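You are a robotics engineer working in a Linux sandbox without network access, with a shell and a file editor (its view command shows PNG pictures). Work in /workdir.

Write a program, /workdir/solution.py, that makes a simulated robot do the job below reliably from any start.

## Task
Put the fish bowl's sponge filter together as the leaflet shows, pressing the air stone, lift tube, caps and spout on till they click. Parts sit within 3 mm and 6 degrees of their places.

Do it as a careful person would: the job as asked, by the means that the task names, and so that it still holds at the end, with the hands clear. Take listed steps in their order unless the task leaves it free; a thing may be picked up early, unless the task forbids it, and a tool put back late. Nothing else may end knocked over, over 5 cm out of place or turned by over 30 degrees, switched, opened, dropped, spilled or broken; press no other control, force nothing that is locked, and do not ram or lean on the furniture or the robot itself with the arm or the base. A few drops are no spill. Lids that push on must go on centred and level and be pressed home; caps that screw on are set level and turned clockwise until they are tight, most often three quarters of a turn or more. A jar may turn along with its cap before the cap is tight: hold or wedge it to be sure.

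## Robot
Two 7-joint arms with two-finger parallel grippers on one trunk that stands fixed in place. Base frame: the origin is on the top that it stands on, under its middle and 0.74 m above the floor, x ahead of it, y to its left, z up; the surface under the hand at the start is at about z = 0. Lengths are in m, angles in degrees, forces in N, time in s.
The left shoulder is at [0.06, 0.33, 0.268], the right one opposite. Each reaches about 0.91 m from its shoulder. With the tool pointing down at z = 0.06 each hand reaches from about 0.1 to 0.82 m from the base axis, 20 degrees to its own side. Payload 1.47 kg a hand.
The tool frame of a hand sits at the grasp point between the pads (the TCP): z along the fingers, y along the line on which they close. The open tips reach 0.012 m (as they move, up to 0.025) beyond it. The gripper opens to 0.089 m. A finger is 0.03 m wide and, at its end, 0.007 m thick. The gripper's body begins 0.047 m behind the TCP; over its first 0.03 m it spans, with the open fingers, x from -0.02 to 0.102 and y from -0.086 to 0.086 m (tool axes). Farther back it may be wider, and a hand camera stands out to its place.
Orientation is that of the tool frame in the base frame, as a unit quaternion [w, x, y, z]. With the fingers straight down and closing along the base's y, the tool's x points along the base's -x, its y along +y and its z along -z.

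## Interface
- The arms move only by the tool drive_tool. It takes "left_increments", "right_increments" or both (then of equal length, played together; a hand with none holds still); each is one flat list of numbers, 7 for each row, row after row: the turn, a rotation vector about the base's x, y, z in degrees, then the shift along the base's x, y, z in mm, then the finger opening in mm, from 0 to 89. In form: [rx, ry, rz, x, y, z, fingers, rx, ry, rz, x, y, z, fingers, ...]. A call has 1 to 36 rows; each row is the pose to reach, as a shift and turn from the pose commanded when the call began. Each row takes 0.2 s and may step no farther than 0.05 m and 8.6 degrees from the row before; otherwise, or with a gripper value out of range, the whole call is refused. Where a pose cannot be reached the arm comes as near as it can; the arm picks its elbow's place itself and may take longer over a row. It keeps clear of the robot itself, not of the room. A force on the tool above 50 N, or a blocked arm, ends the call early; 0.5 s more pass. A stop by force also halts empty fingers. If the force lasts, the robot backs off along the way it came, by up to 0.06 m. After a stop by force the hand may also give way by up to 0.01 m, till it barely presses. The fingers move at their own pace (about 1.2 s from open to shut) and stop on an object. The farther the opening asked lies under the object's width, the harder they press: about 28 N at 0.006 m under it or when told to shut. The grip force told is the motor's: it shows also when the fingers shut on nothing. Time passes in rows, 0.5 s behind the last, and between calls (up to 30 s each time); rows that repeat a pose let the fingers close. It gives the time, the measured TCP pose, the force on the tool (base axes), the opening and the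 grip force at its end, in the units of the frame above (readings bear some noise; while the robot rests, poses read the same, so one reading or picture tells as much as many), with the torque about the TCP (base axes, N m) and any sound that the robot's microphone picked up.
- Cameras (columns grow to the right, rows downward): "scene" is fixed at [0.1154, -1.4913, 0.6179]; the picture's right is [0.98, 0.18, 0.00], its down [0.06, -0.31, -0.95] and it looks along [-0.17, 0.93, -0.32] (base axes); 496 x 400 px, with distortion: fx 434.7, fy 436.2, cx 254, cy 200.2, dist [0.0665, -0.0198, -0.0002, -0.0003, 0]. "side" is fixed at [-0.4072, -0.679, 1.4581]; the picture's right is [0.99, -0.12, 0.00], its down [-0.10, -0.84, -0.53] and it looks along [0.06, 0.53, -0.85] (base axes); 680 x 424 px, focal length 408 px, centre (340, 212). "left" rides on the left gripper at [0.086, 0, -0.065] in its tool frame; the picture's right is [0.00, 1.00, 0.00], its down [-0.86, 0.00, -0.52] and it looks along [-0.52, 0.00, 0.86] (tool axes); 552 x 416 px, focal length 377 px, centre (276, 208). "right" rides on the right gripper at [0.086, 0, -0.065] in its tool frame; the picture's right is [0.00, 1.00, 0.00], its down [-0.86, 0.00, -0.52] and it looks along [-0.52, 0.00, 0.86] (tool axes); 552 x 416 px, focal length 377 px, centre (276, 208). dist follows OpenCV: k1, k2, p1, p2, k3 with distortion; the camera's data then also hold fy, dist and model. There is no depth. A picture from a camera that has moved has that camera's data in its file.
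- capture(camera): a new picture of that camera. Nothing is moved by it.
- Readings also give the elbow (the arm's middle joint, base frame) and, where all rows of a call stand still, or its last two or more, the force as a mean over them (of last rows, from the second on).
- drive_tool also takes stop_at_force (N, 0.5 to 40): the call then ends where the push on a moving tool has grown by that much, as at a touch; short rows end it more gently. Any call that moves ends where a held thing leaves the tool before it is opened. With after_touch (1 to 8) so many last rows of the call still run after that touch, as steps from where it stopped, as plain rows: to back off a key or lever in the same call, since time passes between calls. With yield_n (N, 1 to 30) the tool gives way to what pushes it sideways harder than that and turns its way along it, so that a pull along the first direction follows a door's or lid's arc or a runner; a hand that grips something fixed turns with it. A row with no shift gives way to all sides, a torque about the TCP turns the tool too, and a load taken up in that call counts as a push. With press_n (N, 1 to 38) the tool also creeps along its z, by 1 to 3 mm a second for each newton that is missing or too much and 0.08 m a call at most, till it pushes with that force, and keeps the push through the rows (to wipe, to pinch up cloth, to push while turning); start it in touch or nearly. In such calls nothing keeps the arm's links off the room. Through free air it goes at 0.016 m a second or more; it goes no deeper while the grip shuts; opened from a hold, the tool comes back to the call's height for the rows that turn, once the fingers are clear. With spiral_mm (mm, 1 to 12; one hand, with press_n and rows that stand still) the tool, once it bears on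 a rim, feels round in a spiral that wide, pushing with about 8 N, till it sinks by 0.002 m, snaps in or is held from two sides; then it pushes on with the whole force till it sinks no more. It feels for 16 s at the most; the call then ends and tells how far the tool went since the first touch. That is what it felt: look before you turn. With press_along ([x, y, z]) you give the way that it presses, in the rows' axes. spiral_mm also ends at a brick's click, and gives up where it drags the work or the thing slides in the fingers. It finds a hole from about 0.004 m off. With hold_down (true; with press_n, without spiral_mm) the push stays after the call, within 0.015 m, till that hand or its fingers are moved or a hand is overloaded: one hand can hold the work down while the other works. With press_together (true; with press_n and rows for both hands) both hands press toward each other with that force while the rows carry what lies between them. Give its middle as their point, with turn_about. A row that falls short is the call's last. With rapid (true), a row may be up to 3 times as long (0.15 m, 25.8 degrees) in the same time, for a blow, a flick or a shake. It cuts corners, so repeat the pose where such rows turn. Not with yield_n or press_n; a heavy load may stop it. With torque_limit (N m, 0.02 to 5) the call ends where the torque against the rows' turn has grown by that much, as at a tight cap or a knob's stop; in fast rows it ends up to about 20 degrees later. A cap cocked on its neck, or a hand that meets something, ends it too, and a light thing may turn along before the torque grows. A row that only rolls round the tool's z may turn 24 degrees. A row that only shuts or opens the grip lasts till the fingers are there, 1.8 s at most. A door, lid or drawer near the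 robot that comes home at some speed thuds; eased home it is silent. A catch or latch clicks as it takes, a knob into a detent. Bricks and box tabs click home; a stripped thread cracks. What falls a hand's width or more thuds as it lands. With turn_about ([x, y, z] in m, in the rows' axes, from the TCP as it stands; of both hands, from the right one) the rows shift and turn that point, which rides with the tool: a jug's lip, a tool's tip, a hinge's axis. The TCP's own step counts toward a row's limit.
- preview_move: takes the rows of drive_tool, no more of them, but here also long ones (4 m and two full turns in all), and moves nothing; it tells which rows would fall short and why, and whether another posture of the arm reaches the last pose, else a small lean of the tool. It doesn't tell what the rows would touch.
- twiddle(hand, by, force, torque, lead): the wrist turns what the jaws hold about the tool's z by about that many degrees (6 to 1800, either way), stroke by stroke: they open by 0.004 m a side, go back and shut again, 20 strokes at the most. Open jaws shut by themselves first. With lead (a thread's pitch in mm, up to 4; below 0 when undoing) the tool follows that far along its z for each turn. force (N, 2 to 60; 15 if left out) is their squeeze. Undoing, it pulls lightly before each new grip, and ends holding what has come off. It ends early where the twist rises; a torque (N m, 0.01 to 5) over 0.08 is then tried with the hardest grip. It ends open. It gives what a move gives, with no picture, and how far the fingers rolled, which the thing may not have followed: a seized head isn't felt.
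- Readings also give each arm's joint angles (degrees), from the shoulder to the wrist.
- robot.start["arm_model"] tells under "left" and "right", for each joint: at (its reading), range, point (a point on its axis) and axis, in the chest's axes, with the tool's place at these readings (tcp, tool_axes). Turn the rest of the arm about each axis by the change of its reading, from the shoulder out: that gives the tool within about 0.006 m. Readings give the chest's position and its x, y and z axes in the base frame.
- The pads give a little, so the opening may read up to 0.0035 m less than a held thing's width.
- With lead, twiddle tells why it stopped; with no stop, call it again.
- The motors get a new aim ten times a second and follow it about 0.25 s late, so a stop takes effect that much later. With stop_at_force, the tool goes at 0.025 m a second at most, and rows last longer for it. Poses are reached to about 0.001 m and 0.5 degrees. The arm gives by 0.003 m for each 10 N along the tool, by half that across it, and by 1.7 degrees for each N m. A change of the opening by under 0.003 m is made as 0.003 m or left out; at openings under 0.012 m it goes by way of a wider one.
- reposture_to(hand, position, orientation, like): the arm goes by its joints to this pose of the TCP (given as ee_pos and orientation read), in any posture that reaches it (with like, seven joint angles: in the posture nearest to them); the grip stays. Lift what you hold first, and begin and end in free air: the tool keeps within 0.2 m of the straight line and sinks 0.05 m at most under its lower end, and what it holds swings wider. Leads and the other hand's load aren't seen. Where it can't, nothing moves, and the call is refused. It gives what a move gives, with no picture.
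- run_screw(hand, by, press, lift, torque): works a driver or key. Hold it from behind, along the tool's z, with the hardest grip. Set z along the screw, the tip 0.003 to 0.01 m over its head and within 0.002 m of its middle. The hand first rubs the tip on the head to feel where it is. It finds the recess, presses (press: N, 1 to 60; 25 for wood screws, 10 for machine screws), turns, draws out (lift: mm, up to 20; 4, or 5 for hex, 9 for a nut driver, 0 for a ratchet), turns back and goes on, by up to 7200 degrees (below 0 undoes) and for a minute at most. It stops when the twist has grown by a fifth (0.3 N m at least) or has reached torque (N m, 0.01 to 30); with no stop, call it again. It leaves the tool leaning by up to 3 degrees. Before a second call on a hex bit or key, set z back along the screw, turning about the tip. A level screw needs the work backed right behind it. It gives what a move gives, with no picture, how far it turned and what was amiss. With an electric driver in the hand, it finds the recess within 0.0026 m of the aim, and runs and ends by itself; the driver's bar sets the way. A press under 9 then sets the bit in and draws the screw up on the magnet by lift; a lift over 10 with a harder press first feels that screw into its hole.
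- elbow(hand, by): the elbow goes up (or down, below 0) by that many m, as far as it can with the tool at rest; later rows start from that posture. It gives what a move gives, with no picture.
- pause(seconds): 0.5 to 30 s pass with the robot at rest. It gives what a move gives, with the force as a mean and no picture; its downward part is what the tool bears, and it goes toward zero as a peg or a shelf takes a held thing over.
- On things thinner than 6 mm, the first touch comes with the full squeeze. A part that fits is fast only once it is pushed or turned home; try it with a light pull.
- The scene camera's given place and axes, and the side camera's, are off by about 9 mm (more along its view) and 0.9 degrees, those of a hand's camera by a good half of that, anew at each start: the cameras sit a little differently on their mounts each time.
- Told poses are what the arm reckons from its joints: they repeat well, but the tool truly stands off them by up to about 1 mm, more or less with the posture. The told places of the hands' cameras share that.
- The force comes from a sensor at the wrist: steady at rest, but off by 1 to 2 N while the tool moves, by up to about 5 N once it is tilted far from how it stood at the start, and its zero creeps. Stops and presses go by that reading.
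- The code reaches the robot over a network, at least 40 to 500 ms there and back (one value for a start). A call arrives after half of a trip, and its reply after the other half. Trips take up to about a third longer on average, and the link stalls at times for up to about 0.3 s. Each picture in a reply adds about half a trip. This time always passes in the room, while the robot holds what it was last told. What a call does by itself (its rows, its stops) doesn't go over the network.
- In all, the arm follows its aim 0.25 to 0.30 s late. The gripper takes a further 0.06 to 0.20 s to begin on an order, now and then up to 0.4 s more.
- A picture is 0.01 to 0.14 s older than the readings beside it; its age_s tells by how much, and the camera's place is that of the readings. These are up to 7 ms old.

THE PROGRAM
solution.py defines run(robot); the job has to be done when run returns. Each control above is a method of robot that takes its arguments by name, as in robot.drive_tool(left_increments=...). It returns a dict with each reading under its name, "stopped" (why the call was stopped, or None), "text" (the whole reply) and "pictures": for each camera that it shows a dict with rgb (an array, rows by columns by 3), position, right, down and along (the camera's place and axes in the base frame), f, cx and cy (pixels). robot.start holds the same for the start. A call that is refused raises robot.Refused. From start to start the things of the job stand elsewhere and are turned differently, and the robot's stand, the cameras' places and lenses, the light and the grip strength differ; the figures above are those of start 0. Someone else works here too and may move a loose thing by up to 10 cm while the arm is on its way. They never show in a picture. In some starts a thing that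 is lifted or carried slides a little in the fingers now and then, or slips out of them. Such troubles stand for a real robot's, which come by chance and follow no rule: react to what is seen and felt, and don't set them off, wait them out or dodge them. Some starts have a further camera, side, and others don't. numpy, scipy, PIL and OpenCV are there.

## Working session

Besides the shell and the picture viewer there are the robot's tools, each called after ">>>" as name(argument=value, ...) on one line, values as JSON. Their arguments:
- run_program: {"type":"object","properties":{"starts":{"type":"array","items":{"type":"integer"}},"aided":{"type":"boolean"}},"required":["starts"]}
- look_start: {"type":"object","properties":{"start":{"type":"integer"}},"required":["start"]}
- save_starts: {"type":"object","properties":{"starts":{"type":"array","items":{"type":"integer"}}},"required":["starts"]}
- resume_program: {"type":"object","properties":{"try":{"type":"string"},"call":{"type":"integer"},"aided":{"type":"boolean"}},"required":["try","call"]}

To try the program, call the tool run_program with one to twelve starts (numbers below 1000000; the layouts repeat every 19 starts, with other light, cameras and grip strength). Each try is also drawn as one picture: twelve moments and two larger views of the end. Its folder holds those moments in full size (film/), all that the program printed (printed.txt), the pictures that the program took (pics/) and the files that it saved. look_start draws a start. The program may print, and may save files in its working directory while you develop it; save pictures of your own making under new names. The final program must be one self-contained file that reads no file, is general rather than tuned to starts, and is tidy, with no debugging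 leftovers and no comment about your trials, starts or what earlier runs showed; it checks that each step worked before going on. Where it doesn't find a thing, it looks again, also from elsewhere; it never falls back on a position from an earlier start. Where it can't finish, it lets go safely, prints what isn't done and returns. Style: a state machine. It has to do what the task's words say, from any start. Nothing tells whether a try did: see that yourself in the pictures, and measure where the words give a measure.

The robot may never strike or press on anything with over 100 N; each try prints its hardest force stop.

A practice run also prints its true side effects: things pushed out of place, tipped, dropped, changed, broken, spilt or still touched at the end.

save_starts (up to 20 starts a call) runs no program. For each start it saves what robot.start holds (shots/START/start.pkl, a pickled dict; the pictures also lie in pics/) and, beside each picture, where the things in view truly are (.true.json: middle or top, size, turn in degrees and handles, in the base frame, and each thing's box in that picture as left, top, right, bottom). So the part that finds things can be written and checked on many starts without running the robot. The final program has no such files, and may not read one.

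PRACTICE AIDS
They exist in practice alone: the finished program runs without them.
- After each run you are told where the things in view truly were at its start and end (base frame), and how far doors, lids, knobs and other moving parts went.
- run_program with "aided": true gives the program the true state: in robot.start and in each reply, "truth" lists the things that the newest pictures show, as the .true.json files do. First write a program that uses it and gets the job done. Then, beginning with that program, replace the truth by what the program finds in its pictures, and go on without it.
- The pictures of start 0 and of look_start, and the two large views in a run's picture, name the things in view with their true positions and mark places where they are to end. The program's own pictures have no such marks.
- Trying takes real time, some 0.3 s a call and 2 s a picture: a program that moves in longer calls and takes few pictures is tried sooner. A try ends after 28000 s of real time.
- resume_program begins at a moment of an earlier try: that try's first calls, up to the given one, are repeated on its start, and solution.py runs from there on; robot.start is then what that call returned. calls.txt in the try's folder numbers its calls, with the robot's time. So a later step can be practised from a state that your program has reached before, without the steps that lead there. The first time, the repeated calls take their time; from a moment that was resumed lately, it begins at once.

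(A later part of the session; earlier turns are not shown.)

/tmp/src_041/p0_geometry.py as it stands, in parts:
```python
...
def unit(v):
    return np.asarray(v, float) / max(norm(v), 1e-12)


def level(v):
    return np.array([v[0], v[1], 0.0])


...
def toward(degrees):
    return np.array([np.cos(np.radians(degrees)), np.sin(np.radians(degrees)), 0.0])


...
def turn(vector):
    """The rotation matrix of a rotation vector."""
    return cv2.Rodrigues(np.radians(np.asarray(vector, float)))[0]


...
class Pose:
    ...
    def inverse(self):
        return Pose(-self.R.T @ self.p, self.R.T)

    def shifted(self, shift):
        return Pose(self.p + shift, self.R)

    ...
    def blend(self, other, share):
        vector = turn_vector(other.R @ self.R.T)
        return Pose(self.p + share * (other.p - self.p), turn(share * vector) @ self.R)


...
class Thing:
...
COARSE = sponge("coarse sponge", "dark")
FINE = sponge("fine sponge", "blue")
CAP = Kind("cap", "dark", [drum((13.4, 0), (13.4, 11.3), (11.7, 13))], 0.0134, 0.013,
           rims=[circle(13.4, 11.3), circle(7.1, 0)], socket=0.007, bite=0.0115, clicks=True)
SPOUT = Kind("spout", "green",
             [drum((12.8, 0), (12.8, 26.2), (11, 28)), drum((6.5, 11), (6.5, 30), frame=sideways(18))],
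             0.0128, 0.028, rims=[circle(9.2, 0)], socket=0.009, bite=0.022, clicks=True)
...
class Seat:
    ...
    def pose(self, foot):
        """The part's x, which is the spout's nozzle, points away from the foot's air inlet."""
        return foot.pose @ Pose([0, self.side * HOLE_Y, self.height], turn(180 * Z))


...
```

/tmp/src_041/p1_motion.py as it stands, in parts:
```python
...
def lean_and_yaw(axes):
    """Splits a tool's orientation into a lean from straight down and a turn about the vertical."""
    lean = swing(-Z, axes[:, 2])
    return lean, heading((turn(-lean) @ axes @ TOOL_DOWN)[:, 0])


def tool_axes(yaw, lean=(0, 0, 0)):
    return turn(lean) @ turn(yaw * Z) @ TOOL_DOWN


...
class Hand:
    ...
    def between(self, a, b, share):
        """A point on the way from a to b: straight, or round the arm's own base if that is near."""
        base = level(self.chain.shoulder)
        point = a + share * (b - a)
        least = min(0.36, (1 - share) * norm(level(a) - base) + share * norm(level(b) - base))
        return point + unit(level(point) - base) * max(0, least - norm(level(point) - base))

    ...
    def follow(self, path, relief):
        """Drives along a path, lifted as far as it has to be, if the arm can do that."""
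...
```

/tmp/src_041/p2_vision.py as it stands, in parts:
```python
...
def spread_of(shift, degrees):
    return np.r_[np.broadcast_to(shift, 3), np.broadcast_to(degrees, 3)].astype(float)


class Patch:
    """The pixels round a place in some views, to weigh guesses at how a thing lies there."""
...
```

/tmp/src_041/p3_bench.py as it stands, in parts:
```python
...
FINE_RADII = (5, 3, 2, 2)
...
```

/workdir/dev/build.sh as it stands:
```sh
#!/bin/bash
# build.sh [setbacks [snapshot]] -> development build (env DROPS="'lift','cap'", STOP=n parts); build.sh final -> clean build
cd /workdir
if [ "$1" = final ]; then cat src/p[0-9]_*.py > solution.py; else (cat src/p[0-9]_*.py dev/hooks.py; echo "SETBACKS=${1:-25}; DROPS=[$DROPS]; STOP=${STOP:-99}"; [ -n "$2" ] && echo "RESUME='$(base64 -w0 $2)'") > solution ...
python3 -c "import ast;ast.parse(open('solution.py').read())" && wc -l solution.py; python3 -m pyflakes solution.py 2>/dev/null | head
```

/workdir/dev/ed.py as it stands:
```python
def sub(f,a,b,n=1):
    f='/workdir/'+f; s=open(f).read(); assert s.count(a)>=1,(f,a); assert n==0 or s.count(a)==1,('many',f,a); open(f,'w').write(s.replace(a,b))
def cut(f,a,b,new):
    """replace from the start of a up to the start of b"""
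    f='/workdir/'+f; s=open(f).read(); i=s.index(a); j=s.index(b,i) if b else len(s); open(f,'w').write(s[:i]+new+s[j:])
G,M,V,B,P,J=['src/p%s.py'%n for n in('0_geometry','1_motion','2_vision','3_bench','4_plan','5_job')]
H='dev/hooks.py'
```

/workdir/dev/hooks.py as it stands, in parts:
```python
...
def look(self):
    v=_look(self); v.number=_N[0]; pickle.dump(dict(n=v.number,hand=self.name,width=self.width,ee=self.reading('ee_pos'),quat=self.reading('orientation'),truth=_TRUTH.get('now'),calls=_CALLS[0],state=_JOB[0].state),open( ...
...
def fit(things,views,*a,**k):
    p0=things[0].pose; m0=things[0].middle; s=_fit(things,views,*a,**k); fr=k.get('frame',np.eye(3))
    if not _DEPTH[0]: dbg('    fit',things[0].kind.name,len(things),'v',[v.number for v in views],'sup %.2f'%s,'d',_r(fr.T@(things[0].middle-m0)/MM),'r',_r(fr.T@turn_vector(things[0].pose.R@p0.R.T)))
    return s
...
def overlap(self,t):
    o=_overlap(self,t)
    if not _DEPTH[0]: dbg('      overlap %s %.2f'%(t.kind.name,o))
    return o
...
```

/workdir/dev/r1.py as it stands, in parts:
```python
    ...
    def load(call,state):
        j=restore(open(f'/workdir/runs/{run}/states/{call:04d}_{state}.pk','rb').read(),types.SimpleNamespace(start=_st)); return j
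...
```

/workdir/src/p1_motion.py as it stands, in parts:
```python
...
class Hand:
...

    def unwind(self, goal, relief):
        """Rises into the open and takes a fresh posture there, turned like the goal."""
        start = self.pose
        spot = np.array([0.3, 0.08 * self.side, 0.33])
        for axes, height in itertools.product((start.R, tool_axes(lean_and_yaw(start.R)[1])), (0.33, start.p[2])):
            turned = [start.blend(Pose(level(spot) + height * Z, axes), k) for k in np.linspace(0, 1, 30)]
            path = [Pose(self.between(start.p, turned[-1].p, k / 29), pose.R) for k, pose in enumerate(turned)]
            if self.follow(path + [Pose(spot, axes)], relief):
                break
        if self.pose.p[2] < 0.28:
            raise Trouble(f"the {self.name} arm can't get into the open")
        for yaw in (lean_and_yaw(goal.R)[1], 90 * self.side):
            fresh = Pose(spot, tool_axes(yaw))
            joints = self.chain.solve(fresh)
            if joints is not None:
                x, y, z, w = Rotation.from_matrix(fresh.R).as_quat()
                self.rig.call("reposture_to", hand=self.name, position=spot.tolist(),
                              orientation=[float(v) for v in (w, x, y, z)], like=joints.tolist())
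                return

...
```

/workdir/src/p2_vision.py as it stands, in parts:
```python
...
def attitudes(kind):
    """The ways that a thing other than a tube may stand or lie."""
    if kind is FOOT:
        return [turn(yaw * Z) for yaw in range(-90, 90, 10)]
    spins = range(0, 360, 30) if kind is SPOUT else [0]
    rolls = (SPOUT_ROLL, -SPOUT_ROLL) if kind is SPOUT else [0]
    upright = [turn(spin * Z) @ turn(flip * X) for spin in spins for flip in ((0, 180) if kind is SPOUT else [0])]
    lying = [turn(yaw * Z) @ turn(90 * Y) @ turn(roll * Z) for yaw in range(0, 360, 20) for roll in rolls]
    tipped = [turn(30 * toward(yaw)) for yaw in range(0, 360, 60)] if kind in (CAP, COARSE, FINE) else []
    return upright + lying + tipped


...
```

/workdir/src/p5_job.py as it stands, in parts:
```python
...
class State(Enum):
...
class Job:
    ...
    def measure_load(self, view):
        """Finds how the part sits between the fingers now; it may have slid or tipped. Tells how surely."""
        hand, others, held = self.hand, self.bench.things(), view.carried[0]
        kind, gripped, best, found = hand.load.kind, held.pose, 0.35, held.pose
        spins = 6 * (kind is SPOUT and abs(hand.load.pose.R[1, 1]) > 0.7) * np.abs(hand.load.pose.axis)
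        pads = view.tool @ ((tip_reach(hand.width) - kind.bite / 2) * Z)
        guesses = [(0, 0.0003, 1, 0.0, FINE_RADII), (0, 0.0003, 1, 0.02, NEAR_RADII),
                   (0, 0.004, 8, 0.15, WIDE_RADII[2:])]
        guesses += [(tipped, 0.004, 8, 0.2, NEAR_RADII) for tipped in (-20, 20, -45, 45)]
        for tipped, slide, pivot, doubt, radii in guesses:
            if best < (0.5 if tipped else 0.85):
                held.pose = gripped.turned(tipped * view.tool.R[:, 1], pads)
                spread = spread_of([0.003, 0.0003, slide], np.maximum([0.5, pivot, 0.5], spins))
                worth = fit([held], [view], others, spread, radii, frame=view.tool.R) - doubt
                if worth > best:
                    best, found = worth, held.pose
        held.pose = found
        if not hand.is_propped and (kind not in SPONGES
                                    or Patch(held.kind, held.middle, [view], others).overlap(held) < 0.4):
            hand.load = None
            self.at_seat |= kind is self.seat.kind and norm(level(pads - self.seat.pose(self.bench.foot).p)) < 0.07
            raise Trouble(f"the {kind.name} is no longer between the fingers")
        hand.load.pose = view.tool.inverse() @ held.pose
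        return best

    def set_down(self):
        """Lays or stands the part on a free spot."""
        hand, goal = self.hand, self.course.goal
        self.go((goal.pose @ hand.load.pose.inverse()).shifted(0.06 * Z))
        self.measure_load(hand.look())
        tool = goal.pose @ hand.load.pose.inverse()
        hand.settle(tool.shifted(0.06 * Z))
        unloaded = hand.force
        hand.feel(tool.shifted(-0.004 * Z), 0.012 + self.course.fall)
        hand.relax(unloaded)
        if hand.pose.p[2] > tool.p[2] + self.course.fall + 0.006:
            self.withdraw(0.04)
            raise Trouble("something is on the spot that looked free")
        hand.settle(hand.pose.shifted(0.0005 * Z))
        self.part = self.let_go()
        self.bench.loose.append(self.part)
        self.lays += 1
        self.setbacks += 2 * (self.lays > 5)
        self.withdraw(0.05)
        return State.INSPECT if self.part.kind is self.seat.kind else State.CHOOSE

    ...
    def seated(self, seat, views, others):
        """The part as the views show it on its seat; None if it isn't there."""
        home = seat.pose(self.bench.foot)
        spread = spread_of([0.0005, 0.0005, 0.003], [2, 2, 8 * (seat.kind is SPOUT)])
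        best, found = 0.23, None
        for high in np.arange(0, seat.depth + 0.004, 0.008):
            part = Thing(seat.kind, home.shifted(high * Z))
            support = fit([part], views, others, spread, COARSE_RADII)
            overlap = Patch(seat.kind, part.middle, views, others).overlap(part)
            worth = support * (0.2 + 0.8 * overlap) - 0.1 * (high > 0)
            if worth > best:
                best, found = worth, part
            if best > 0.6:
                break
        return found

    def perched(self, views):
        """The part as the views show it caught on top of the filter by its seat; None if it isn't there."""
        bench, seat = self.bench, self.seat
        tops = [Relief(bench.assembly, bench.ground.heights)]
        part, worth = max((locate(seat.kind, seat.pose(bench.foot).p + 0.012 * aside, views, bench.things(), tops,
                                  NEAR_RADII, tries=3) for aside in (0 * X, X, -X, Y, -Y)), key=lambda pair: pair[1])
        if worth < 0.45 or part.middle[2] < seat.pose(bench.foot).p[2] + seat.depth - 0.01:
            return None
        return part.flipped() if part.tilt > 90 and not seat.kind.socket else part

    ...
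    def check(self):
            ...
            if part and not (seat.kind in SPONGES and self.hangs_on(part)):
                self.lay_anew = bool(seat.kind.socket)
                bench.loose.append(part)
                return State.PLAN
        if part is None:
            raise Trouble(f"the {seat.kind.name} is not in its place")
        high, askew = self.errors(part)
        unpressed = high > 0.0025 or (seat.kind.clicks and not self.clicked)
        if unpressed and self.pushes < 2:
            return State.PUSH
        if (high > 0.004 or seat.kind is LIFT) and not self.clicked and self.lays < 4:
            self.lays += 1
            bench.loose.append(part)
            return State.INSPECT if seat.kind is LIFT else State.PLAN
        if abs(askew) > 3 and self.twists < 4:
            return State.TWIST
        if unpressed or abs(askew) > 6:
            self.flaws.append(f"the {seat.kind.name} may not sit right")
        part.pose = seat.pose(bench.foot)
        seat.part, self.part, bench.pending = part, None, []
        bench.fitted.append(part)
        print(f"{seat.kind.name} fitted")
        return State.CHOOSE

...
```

View /tmp/m.png

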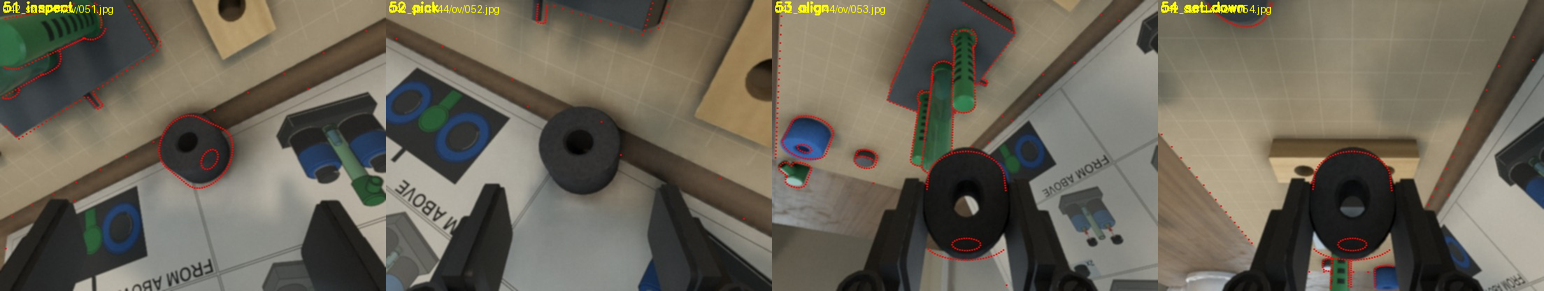

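```bash
cd /workdir && cat > /tmp/e.py <<'E'
exec(open('/workdir/dev/ed.py').read())
cut(M,'''    def unwind(self, goal, relief):''','''        if self.pose.p[2] < 0.28:''','''    def ways_out(self, spot):
        """Paths to a spot high up in the open."""
        start = self.pose
        for axes, height in itertools.product((start.R, tool_axes(lean_and_yaw(start.R)[1])), (spot[2], start.p[2])):
            turned = [start.blend(Pose(level(spot) + height * Z, axes), k) for k in np.linspace(0, 1, 30)]
            path = [Pose(self.between(start.p, turned[-1].p, k / 29), pose.R) for k, pose in enumerate(turned)]
            yield path + [Pose(spot, axes)]

    def sidestep(self, spot, relief):
        """Takes a short step out of a tight place, as nearly toward a spot as the arm can. Tells whether it has."""
        ways = [unit(np.array(way, float)) for way in itertools.product((-1, 0, 1), (-1, 0, 1), (0, 1)) if any(way)]
        ways.sort(key=lambda way: way @ (self.pose.p - spot))
        return any(self.follow([self.pose.shifted(step * way) for step in np.linspace(0, length, 9)], relief)
                   for length in (0.08, 0.03) for way in ways)

    def unwind(self, goal, relief):
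        """Rises into the open and takes a fresh posture there, turned like the goal."""
        spot = np.array([0.3, 0.08 * self.side, 0.33])
        for _ in range(4):
            if any(self.follow(path, relief) for path in self.ways_out(spot)) or not self.sidestep(spot, relief):
                break
''')
sub(V,'''    tipped = [turn(30 * toward(yaw)) for yaw in range(0, 360, 60)] if kind in (CAP, COARSE, FINE) else []
''','''    tipped = [turn(degrees * toward(yaw)) for degrees in (30, 60) for yaw in range(0, 360, 45)
              if kind in (CAP, COARSE, FINE)]
''')
sub(J,'''for tipped in (-20, 20, -45, 45)]''','''for tipped in (-20, 20, -45, 45, -70, 70)]''')
sub(J,'''        self.measure_load(hand.look())
        tool = goal.pose @ hand.load.pose.inverse()
''','''        leeway = 0.006 if self.measure_load(hand.look()) > 0.5 else 0.02
        tool = goal.pose @ hand.load.pose.inverse()
''')
sub(J,'''self.course.fall + 0.006:''','''self.course.fall + leeway:''')
sub(J,'''            if best > 0.6:
                break
        return found
''','''            if best > 0.6:
                break
        return self.nozzle_turned(found, views, others) if found and seat.kind is SPOUT else found
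''')
sub(J,'''    def perched(self, views):''','''    def nozzle_turned(self, spout, views, others):
        """The spout on its tube with the nozzle where the views show it."""
        patch, found = Patch(SPOUT, spout.middle, views, others), []
        for spin in range(0, 360, 15):
            guess = Thing(SPOUT, spout.pose.turned(spin * Z, spout.pose.p))
            support = fit([guess], views, others, spread_of([0.0005, 0.0005, 0.002], [1, 1, 6]), FINE_RADII)
            found.append((support * patch.overlap(guess) - 0.04 * (spin > 0), guess))
        return max(found, key=lambda pair: pair[0])[1]

    def perched(self, views):''')
E
python3 /tmp/e.py; for s in 133 142 143 144 145 146; do echo $s $(awk '/^[A-Z_]+  \[/{st=$1} st=="CHECK" && /locate/{printf "%s/%s ", $(NF-2),$NF} st=="CHECK" && /truth/{printf "| "}' runs/042_start$s/log.txt | sed 's/\(| \)\+/| /g'); done; ls runs/042_start143/states | tail -8
```

```text
133 | 91/0.05 81/0.02 96/0.07 89/0.03 78/0.03 | 29/-0.01 79/0.01 93/0.07 92/0.03 79/0.03 | 13/-0.83 89/-0.73 90/0.00 27/-0.61 87/0.00 | 25/0.58 90/0.46 84/0.26 33/0.32 35/0.12 | 24/0.33 84/0.14 28/0.70 40/0.39 114/0.18 |
142 | 34/0.12 38/0.09 29/0.06 28/0.03 25/0.07 | 96/0.16 87/0.14 36/0.07 40/0.09 22/0.05 | 91/-0.06 93/0.00 37/-0.57 30/-0.58 3/0.00 | 99/-0.78 35/-0.52 7/-0.72 38/-0.67 26/-0.34 | 16/0.45 27/0.77 18/0.09 114/0.19 85/0.30 | 170/-0.84 93/-0.03 94/-0.06 174/0.00 83/-0.06 |
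143 | 93/-1.24 98/-0.02 80/-1.27 87/-1.07 96/0.02 | 6/-1.48 22/-0.05 102/-0.06 97/0.01 94/0.00 | 106/-0.73 3/-0.69 23/-0.58 26/-0.61 9/-0.06 | 84/0.05 85/0.06 99/0.01 87/0.06 92/0.06 |
144 | 35/-0.01 29/-0.54 93/0.10 93/0.07 35/0.00 | 89/-1.38 94/0.02 96/0.01 92/0.01 98/-0.05 | 81/-0.77 88/-0.76 35/-0.67 84/-0.62 24/-0.38 | 93/-0.00 97/0.01 85/0.00 91/0.00 27/-0.06 |
145 | 23/0.04 95/0.05 89/0.10 90/0.12 20/0.05 | 84/-1.38 85/0.04 22/-0.03 93/0.04 39/0.04 | 33/-0.17 38/-0.56 76/0.02 95/0.03 31/-0.02 | 93/0.00 90/0.00 87/0.00 91/0.00 95/0.00 |
146 | 31/-0.16 91/0.04 32/-0.05 87/0.03 94/0.01 | 80/-1.36 96/0.06 30/-0.57 88/0.02 38/-0.05 |
0662_align.pk
0666_thread.pk
0668_recover.pk
0669_recover.pk
0670_check.pk
0677_push.pk
0696_check.pk
0703_review.pk
```

```bash
cd /workdir && dev/build.sh 38 runs/042_start143/states/0670_check.pk
```

```text
2707 solution.py
```

>>> resume_program(try="042_start143", call=670, aided=true)

```text
start 143: the program ran to its end; ended at 1408 s after 53 calls; force stops 0; side effects: none; picture: runs/044_start143/film.png
truly, at the start (base frame, m): strainer tube middle [0.365, 0.13, 0.055], turned -90.0 degrees; coarse filter sponge middle [0.188, -0.007, 0.021], turned 26.0 degrees; fine filter sponge middle [0.347, -0.249, 0.021], turned -127.0 degrees; strainer tube middle [0.305, 0.13, 0.055], turned -90.0 degrees; coarse filter sponge middle [0.213, 0.225, 0.025], turned -123.0 degrees; fine filter sponge middle [0.189, -0.195, 0.022], turned -45.0 degrees; air stone middle [0.403, 0.245, 0.014], turned 2.0 degrees; lift tube middle [0.365, -0.08, 0.058], turned -90.0 degrees; filter spout middle [0.303, -0.141, 0.023], turned -13.0 degrees; strainer cap middle [0.336, 0.276, 0.016], turned -4.0 degrees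; strainer cap middle [0.228, -0.086, 0.016], turned 162.0 degrees; candle cup middle [0.39, 0.345, 0.026], turned -90.0 degrees; filter leaflet middle [0.547, 0.018, 0.133], turned -87.0 degrees; candle cup middle [0.31, 0.345, 0.026], turned -90.0 degrees; filter foot middle [0.336, 0.025, 0.028], turned -90.0 degrees; drip dish middle [0.4, 0.42, 0.016], turned -90.0 degrees
truly, at the end (base frame, m): strainer tube middle [0.327, -0.009, 0.061], turned -15.0 degrees; coarse filter sponge middle [0.333, 0.058, 0.051], turned 14.0 degrees; fine filter sponge middle [0.327, -0.01, 0.082], turned 80.0 degrees; strainer tube middle [0.333, 0.058, 0.061], turned 0.0 degrees; coarse filter sponge middle [0.327, -0.009, 0.051], turned 171.0 degrees; fine filter sponge middle [0.333, 0.058, 0.082], turned 171.0 degrees; air stone middle [0.33, 0.024, 0.052], turned -152.0 degrees; lift tube middle [0.33, 0.024, 0.082], turned 68.0 degrees; filter spout middle [0.322, 0.025, 0.137], turned -94.0 degrees; strainer cap middle [0.327, -0.009, 0.105], turned -7.0 degrees; strainer cap middle [0.333, 0.058, 0.105], turned 57.0 degrees; crystal ball middle [0.23, 0.83, 0.028], turned -90.0 degrees; crystal ball middle [0.31, 0.83, 0.028], turned -90.0 degrees; pink candle middle [0.22, 0.588, 0.059], turned -90.0 degrees; green candle middle [0.22, 0.543, 0.059], turned -90.0 degrees; crystal ball middle [0.39, 0.83, 0.028], turned -90.0 degrees
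spout fitted
the filter is put together
```

```bash
cd /workdir && grep -v "^      #\|preview\|overlap" runs/044_start143/log.txt | awk '!/fit spout/ || $(NF-8)>0.7' | cut -c1-150 | head -50; STOP=6 dev/build.sh 38 runs/042_start146/states/0369_survey.pk
```

```text
CHECK  [t 1312 call 670 pic 125 right] spout
    fit foot 11 v [125] sup 0.85 d [-0.1, 0.1, -0.2] r [-0.0, 0.0, 0.1]
    fit spout 1 v [125] sup 0.79 d [-0.2, 0.4, 3.1] r [-0.3, 0.8, 4.6]
    fit spout 1 v [125] sup 0.82 d [-0.1, 0.0, 0.2] r [-0.1, -0.1, 0.1]
    fit spout 1 v [125] sup 0.78 d [-0.2, -0.0, 0.3] r [0.1, 0.2, 0.0]
    fit spout 1 v [125] sup 0.76 d [-0.0, -0.1, 0.2] r [-0.0, 0.5, -3.8]
    fit spout 1 v [125] sup 0.79 d [-0.1, 0.1, 0.2] r [-0.2, -0.4, 1.3]
    fit foot 11 v [126, 127] sup 0.88 d [-0.2, -0.6, -0.1] r [0.0, 0.0, -0.0]
    fit spout 1 v [126, 127] sup 0.71 d [-0.3, 0.8, 2.6] r [-0.1, -0.5, -0.7]
    fit spout 1 v [126, 127] sup 0.72 d [-0.3, 0.8, -5.2] r [-0.6, -0.1, 5.0]
    fit spout 1 v [126, 127] sup 0.89 d [-0.1, 0.2, 0.2] r [-0.5, 0.4, 4.5]
    fit spout 1 v [126, 127] sup 0.75 d [-0.1, 0.3, 0.1] r [-0.5, 0.5, -2.3]
    fit spout 1 v [126, 127] sup 0.74 d [-0.1, 0.3, 0.1] r [-0.4, 0.3, -0.7]
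    truth [([322.0, 23.0, 138.0], 0, -72.0)]
PUSH  [t 1321 call 677 pic 128 right] spout
CHECK  [t 1348 call 693 pic 128 right] spout
    fit foot 11 v [128] sup 0.88 d [0.2, 0.7, 0.0] r [-0.0, 0.0, -0.0]
    fit spout 1 v [128] sup 0.77 d [-0.3, 0.2, 1.9] r [-0.4, 0.5, 3.7]
    fit spout 1 v [128] sup 0.78 d [-0.2, -0.0, 0.2] r [-0.2, 0.0, 0.1]
    fit spout 1 v [128] sup 0.86 d [-0.5, -0.0, 0.7] r [-0.2, -0.1, 0.7]
    fit spout 1 v [128] sup 0.74 d [-0.0, -0.0, 0.1] r [0.0, 0.7, -3.8]
    fit spout 1 v [128] sup 0.71 d [-0.1, 0.1, 0.1] r [-0.2, 0.3, -1.2]
    fit spout 1 v [128] sup 0.74 d [-0.2, 0.0, 0.3] r [-0.3, -0.4, 4.1]
    fit foot 11 v [129, 130] sup 0.85 d [-0.0, -0.5, 0.1] r [0.0, 0.0, -0.0]
    fit spout 1 v [129, 130] sup 0.74 d [-0.3, 0.5, 1.3] r [-0.4, -0.4, -0.9]
    fit spout 1 v [129, 130] sup 0.73 d [-0.1, 0.1, 0.1] r [0.0, 0.0, -0.3]
    fit spout 1 v [129, 130] sup 0.88 d [-0.1, 0.2, 0.2] r [-0.3, 0.4, 4.4]
    fit spout 1 v [129, 130] sup 0.74 d [0.0, 0.2, 0.1] r [-0.4, 0.4, -1.1]
    fit spout 1 v [129, 130] sup 0.77 d [-0.0, 0.2, 0.1] r [-0.6, 0.6, -1.4]
    truth [([322.0, 23.0, 137.0], 0, -72.0)]
TWIST  [t 1357 call 700 pic 131 right] spout
CHECK  [t 1377 call 707 pic 131 right] spout
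    fit foot 11 v [131] sup 0.88 d [0.4, -0.3, -0.2] r [0.0, 0.0, -4.6]
    fit spout 1 v [131] sup 0.81 d [-0.7, 0.2, 2.3] r [-0.0, -0.6, 2.0]
    fit spout 1 v [131] sup 0.90 d [-0.2, 0.0, 0.3] r [0.0, 0.0, 0.3]
    fit spout 1 v [131] sup 0.73 d [0.1, 0.0, -0.0] r [-0.4, 0.2, -0.1]
    fit spout 1 v [131] sup 0.75 d [0.2, -0.1, -0.1] r [0.0, 0.1, 1.1]
    fit foot 11 v [132, 133] sup 0.91 d [-0.2, -0.6, 0.3] r [0.0, -0.0, 0.0]
    fit spout 1 v [132, 133] sup 0.86 d [-0.0, 0.5, 1.3] r [-0.5, 1.1, 0.8]
    fit spout 1 v [132, 133] sup 0.86 d [-0.0, 0.1, 0.0] r [-0.0, -0.2, 0.1]
    fit spout 1 v [132, 133] sup 0.73 d [0.0, 0.0, -0.1] r [0.3, -0.5, -1.3]
    fit spout 1 v [132, 133] sup 0.73 d [0.0, -0.0, -0.0] r [0.2, 0.0, -0.1]
    fit spout 1 v [132, 133] sup 0.72 d [0.1, -0.0, 0.0] r [0.1, -0.3, -2.8]
    fit spout 1 v [132, 133] sup 0.72 d [0.2, -0.0, 0.1] r [-0.0, 0.1, 1.4]
    fit spout 1 v [132, 133] sup 0.71 d [0.2, 0.0, 0.1] r [0.0, -0.0, -0.8]
    fit spout 1 v [132, 133] sup 0.71 d [-0.1, 0.1, -0.0] r [-0.0, -0.3, -1.4]
    truth [([322.0, 25.0, 137.0], 0, -94.0)]
CHOOSE  [t 1386 call 714 pic 134 right] spout
REVIEW  [t 1386 call 714 pic 134 right] spout
    fit foot 12 v [134, 135] sup 0.89 d [-0.2, 0.1, 0.2] r [-0.0, -0.0, -0.0]
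2707 solution.py
```

>>> resume_program(try="042_start146", call=369, aided=true)

```text
start 146: the program ran to its end; ended at 891 s after 149 calls; force stops 0; side effects: none; picture: runs/045_start146/film.png
truly, at the start (base frame, m): strainer tube middle [0.365, 0.23, 0.055], turned -90.0 degrees; coarse filter sponge middle [0.343, 0.366, 0.025], turned 167.0 degrees; fine filter sponge middle [0.373, -0.19, 0.016], turned 17.0 degrees; strainer tube middle [0.305, 0.23, 0.055], turned -90.0 degrees; coarse filter sponge middle [0.27, 0.304, 0.025], turned -22.0 degrees; fine filter sponge middle [0.279, -0.143, 0.022], turned 105.0 degrees; air stone middle [0.188, -0.12, 0.005], turned 178.0 degrees; lift tube middle [0.365, 0.02, 0.058], turned -90.0 degrees; filter spout middle [0.226, 0.04, 0.023], turned 10.0 degrees; strainer cap middle [0.243, 0.11, 0.016], turned 163.0 degrees; strainer cap middle [0.215, 0.212, 0.016], turned -46.0 degrees; candle cup middle [0.39, 0.445, 0.026], turned -90.0 degrees; filter leaflet middle [0.536, 0.106, 0.133], turned -89.0 degrees; candle cup middle [0.31, 0.445, 0.026], turned -90.0 degrees; drip dish middle [0.4, 0.52, 0.016], turned -90.0 degrees; drip dish middle [0.315, 0.52, 0.016], turned -90.0 degrees
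truly, at the end (base frame, m): strainer tube middle [0.33, 0.092, 0.061], turned -135.0 degrees; coarse filter sponge middle [0.33, 0.16, 0.051], turned -22.0 degrees; fine filter sponge middle [0.373, -0.19, 0.016], turned 17.0 degrees; strainer tube middle [0.33, 0.16, 0.061], turned 172.0 degrees; coarse filter sponge middle [0.33, 0.092, 0.051], turned -1.0 degrees; fine filter sponge middle [0.279, -0.143, 0.022], turned 106.0 degrees; lift tube middle [0.33, 0.126, 0.082], turned 89.0 degrees; filter spout middle [0.226, 0.04, 0.023], turned 10.0 degrees; strainer cap middle [0.243, 0.11, 0.016], turned 163.0 degrees; filter foot middle [0.336, 0.126, 0.028], turned -90.0 degrees; beige work board middle [0.31, 0.125, 0.014], turned -90.0 degrees; filter leaflet middle [0.536, 0.106, 0.133], turned -89.0 degrees; candle cup middle [0.31, 0.445, 0.026], turned -90.0 degrees; candle cup middle [0.39, 0.445, 0.026], turned -90.0 degrees
pick: the right arm finds no way there
coarse sponge fitted
coarse sponge fitted
```

```bash
cd /workdir && cat > /tmp/e.py <<'E'
exec(open('/workdir/dev/ed.py').read())
sub(J,'''        if abs(askew) > 3 and self.twists < 4:
            return State.TWIST
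''','')
sub(J,'''        if unpressed and self.pushes < 2:
''','''        if abs(askew) > 3 and high < 0.005 and self.twists < 4:
            return State.TWIST
        if unpressed and self.pushes < 2:
''')
E
python3 /tmp/e.py; DROPS="'air@','lift@','strainer@','strainer@','coarse','fine@','cap@','spout@','spout@'" dev/build.sh 38
```

```text
2706 solution.py
```

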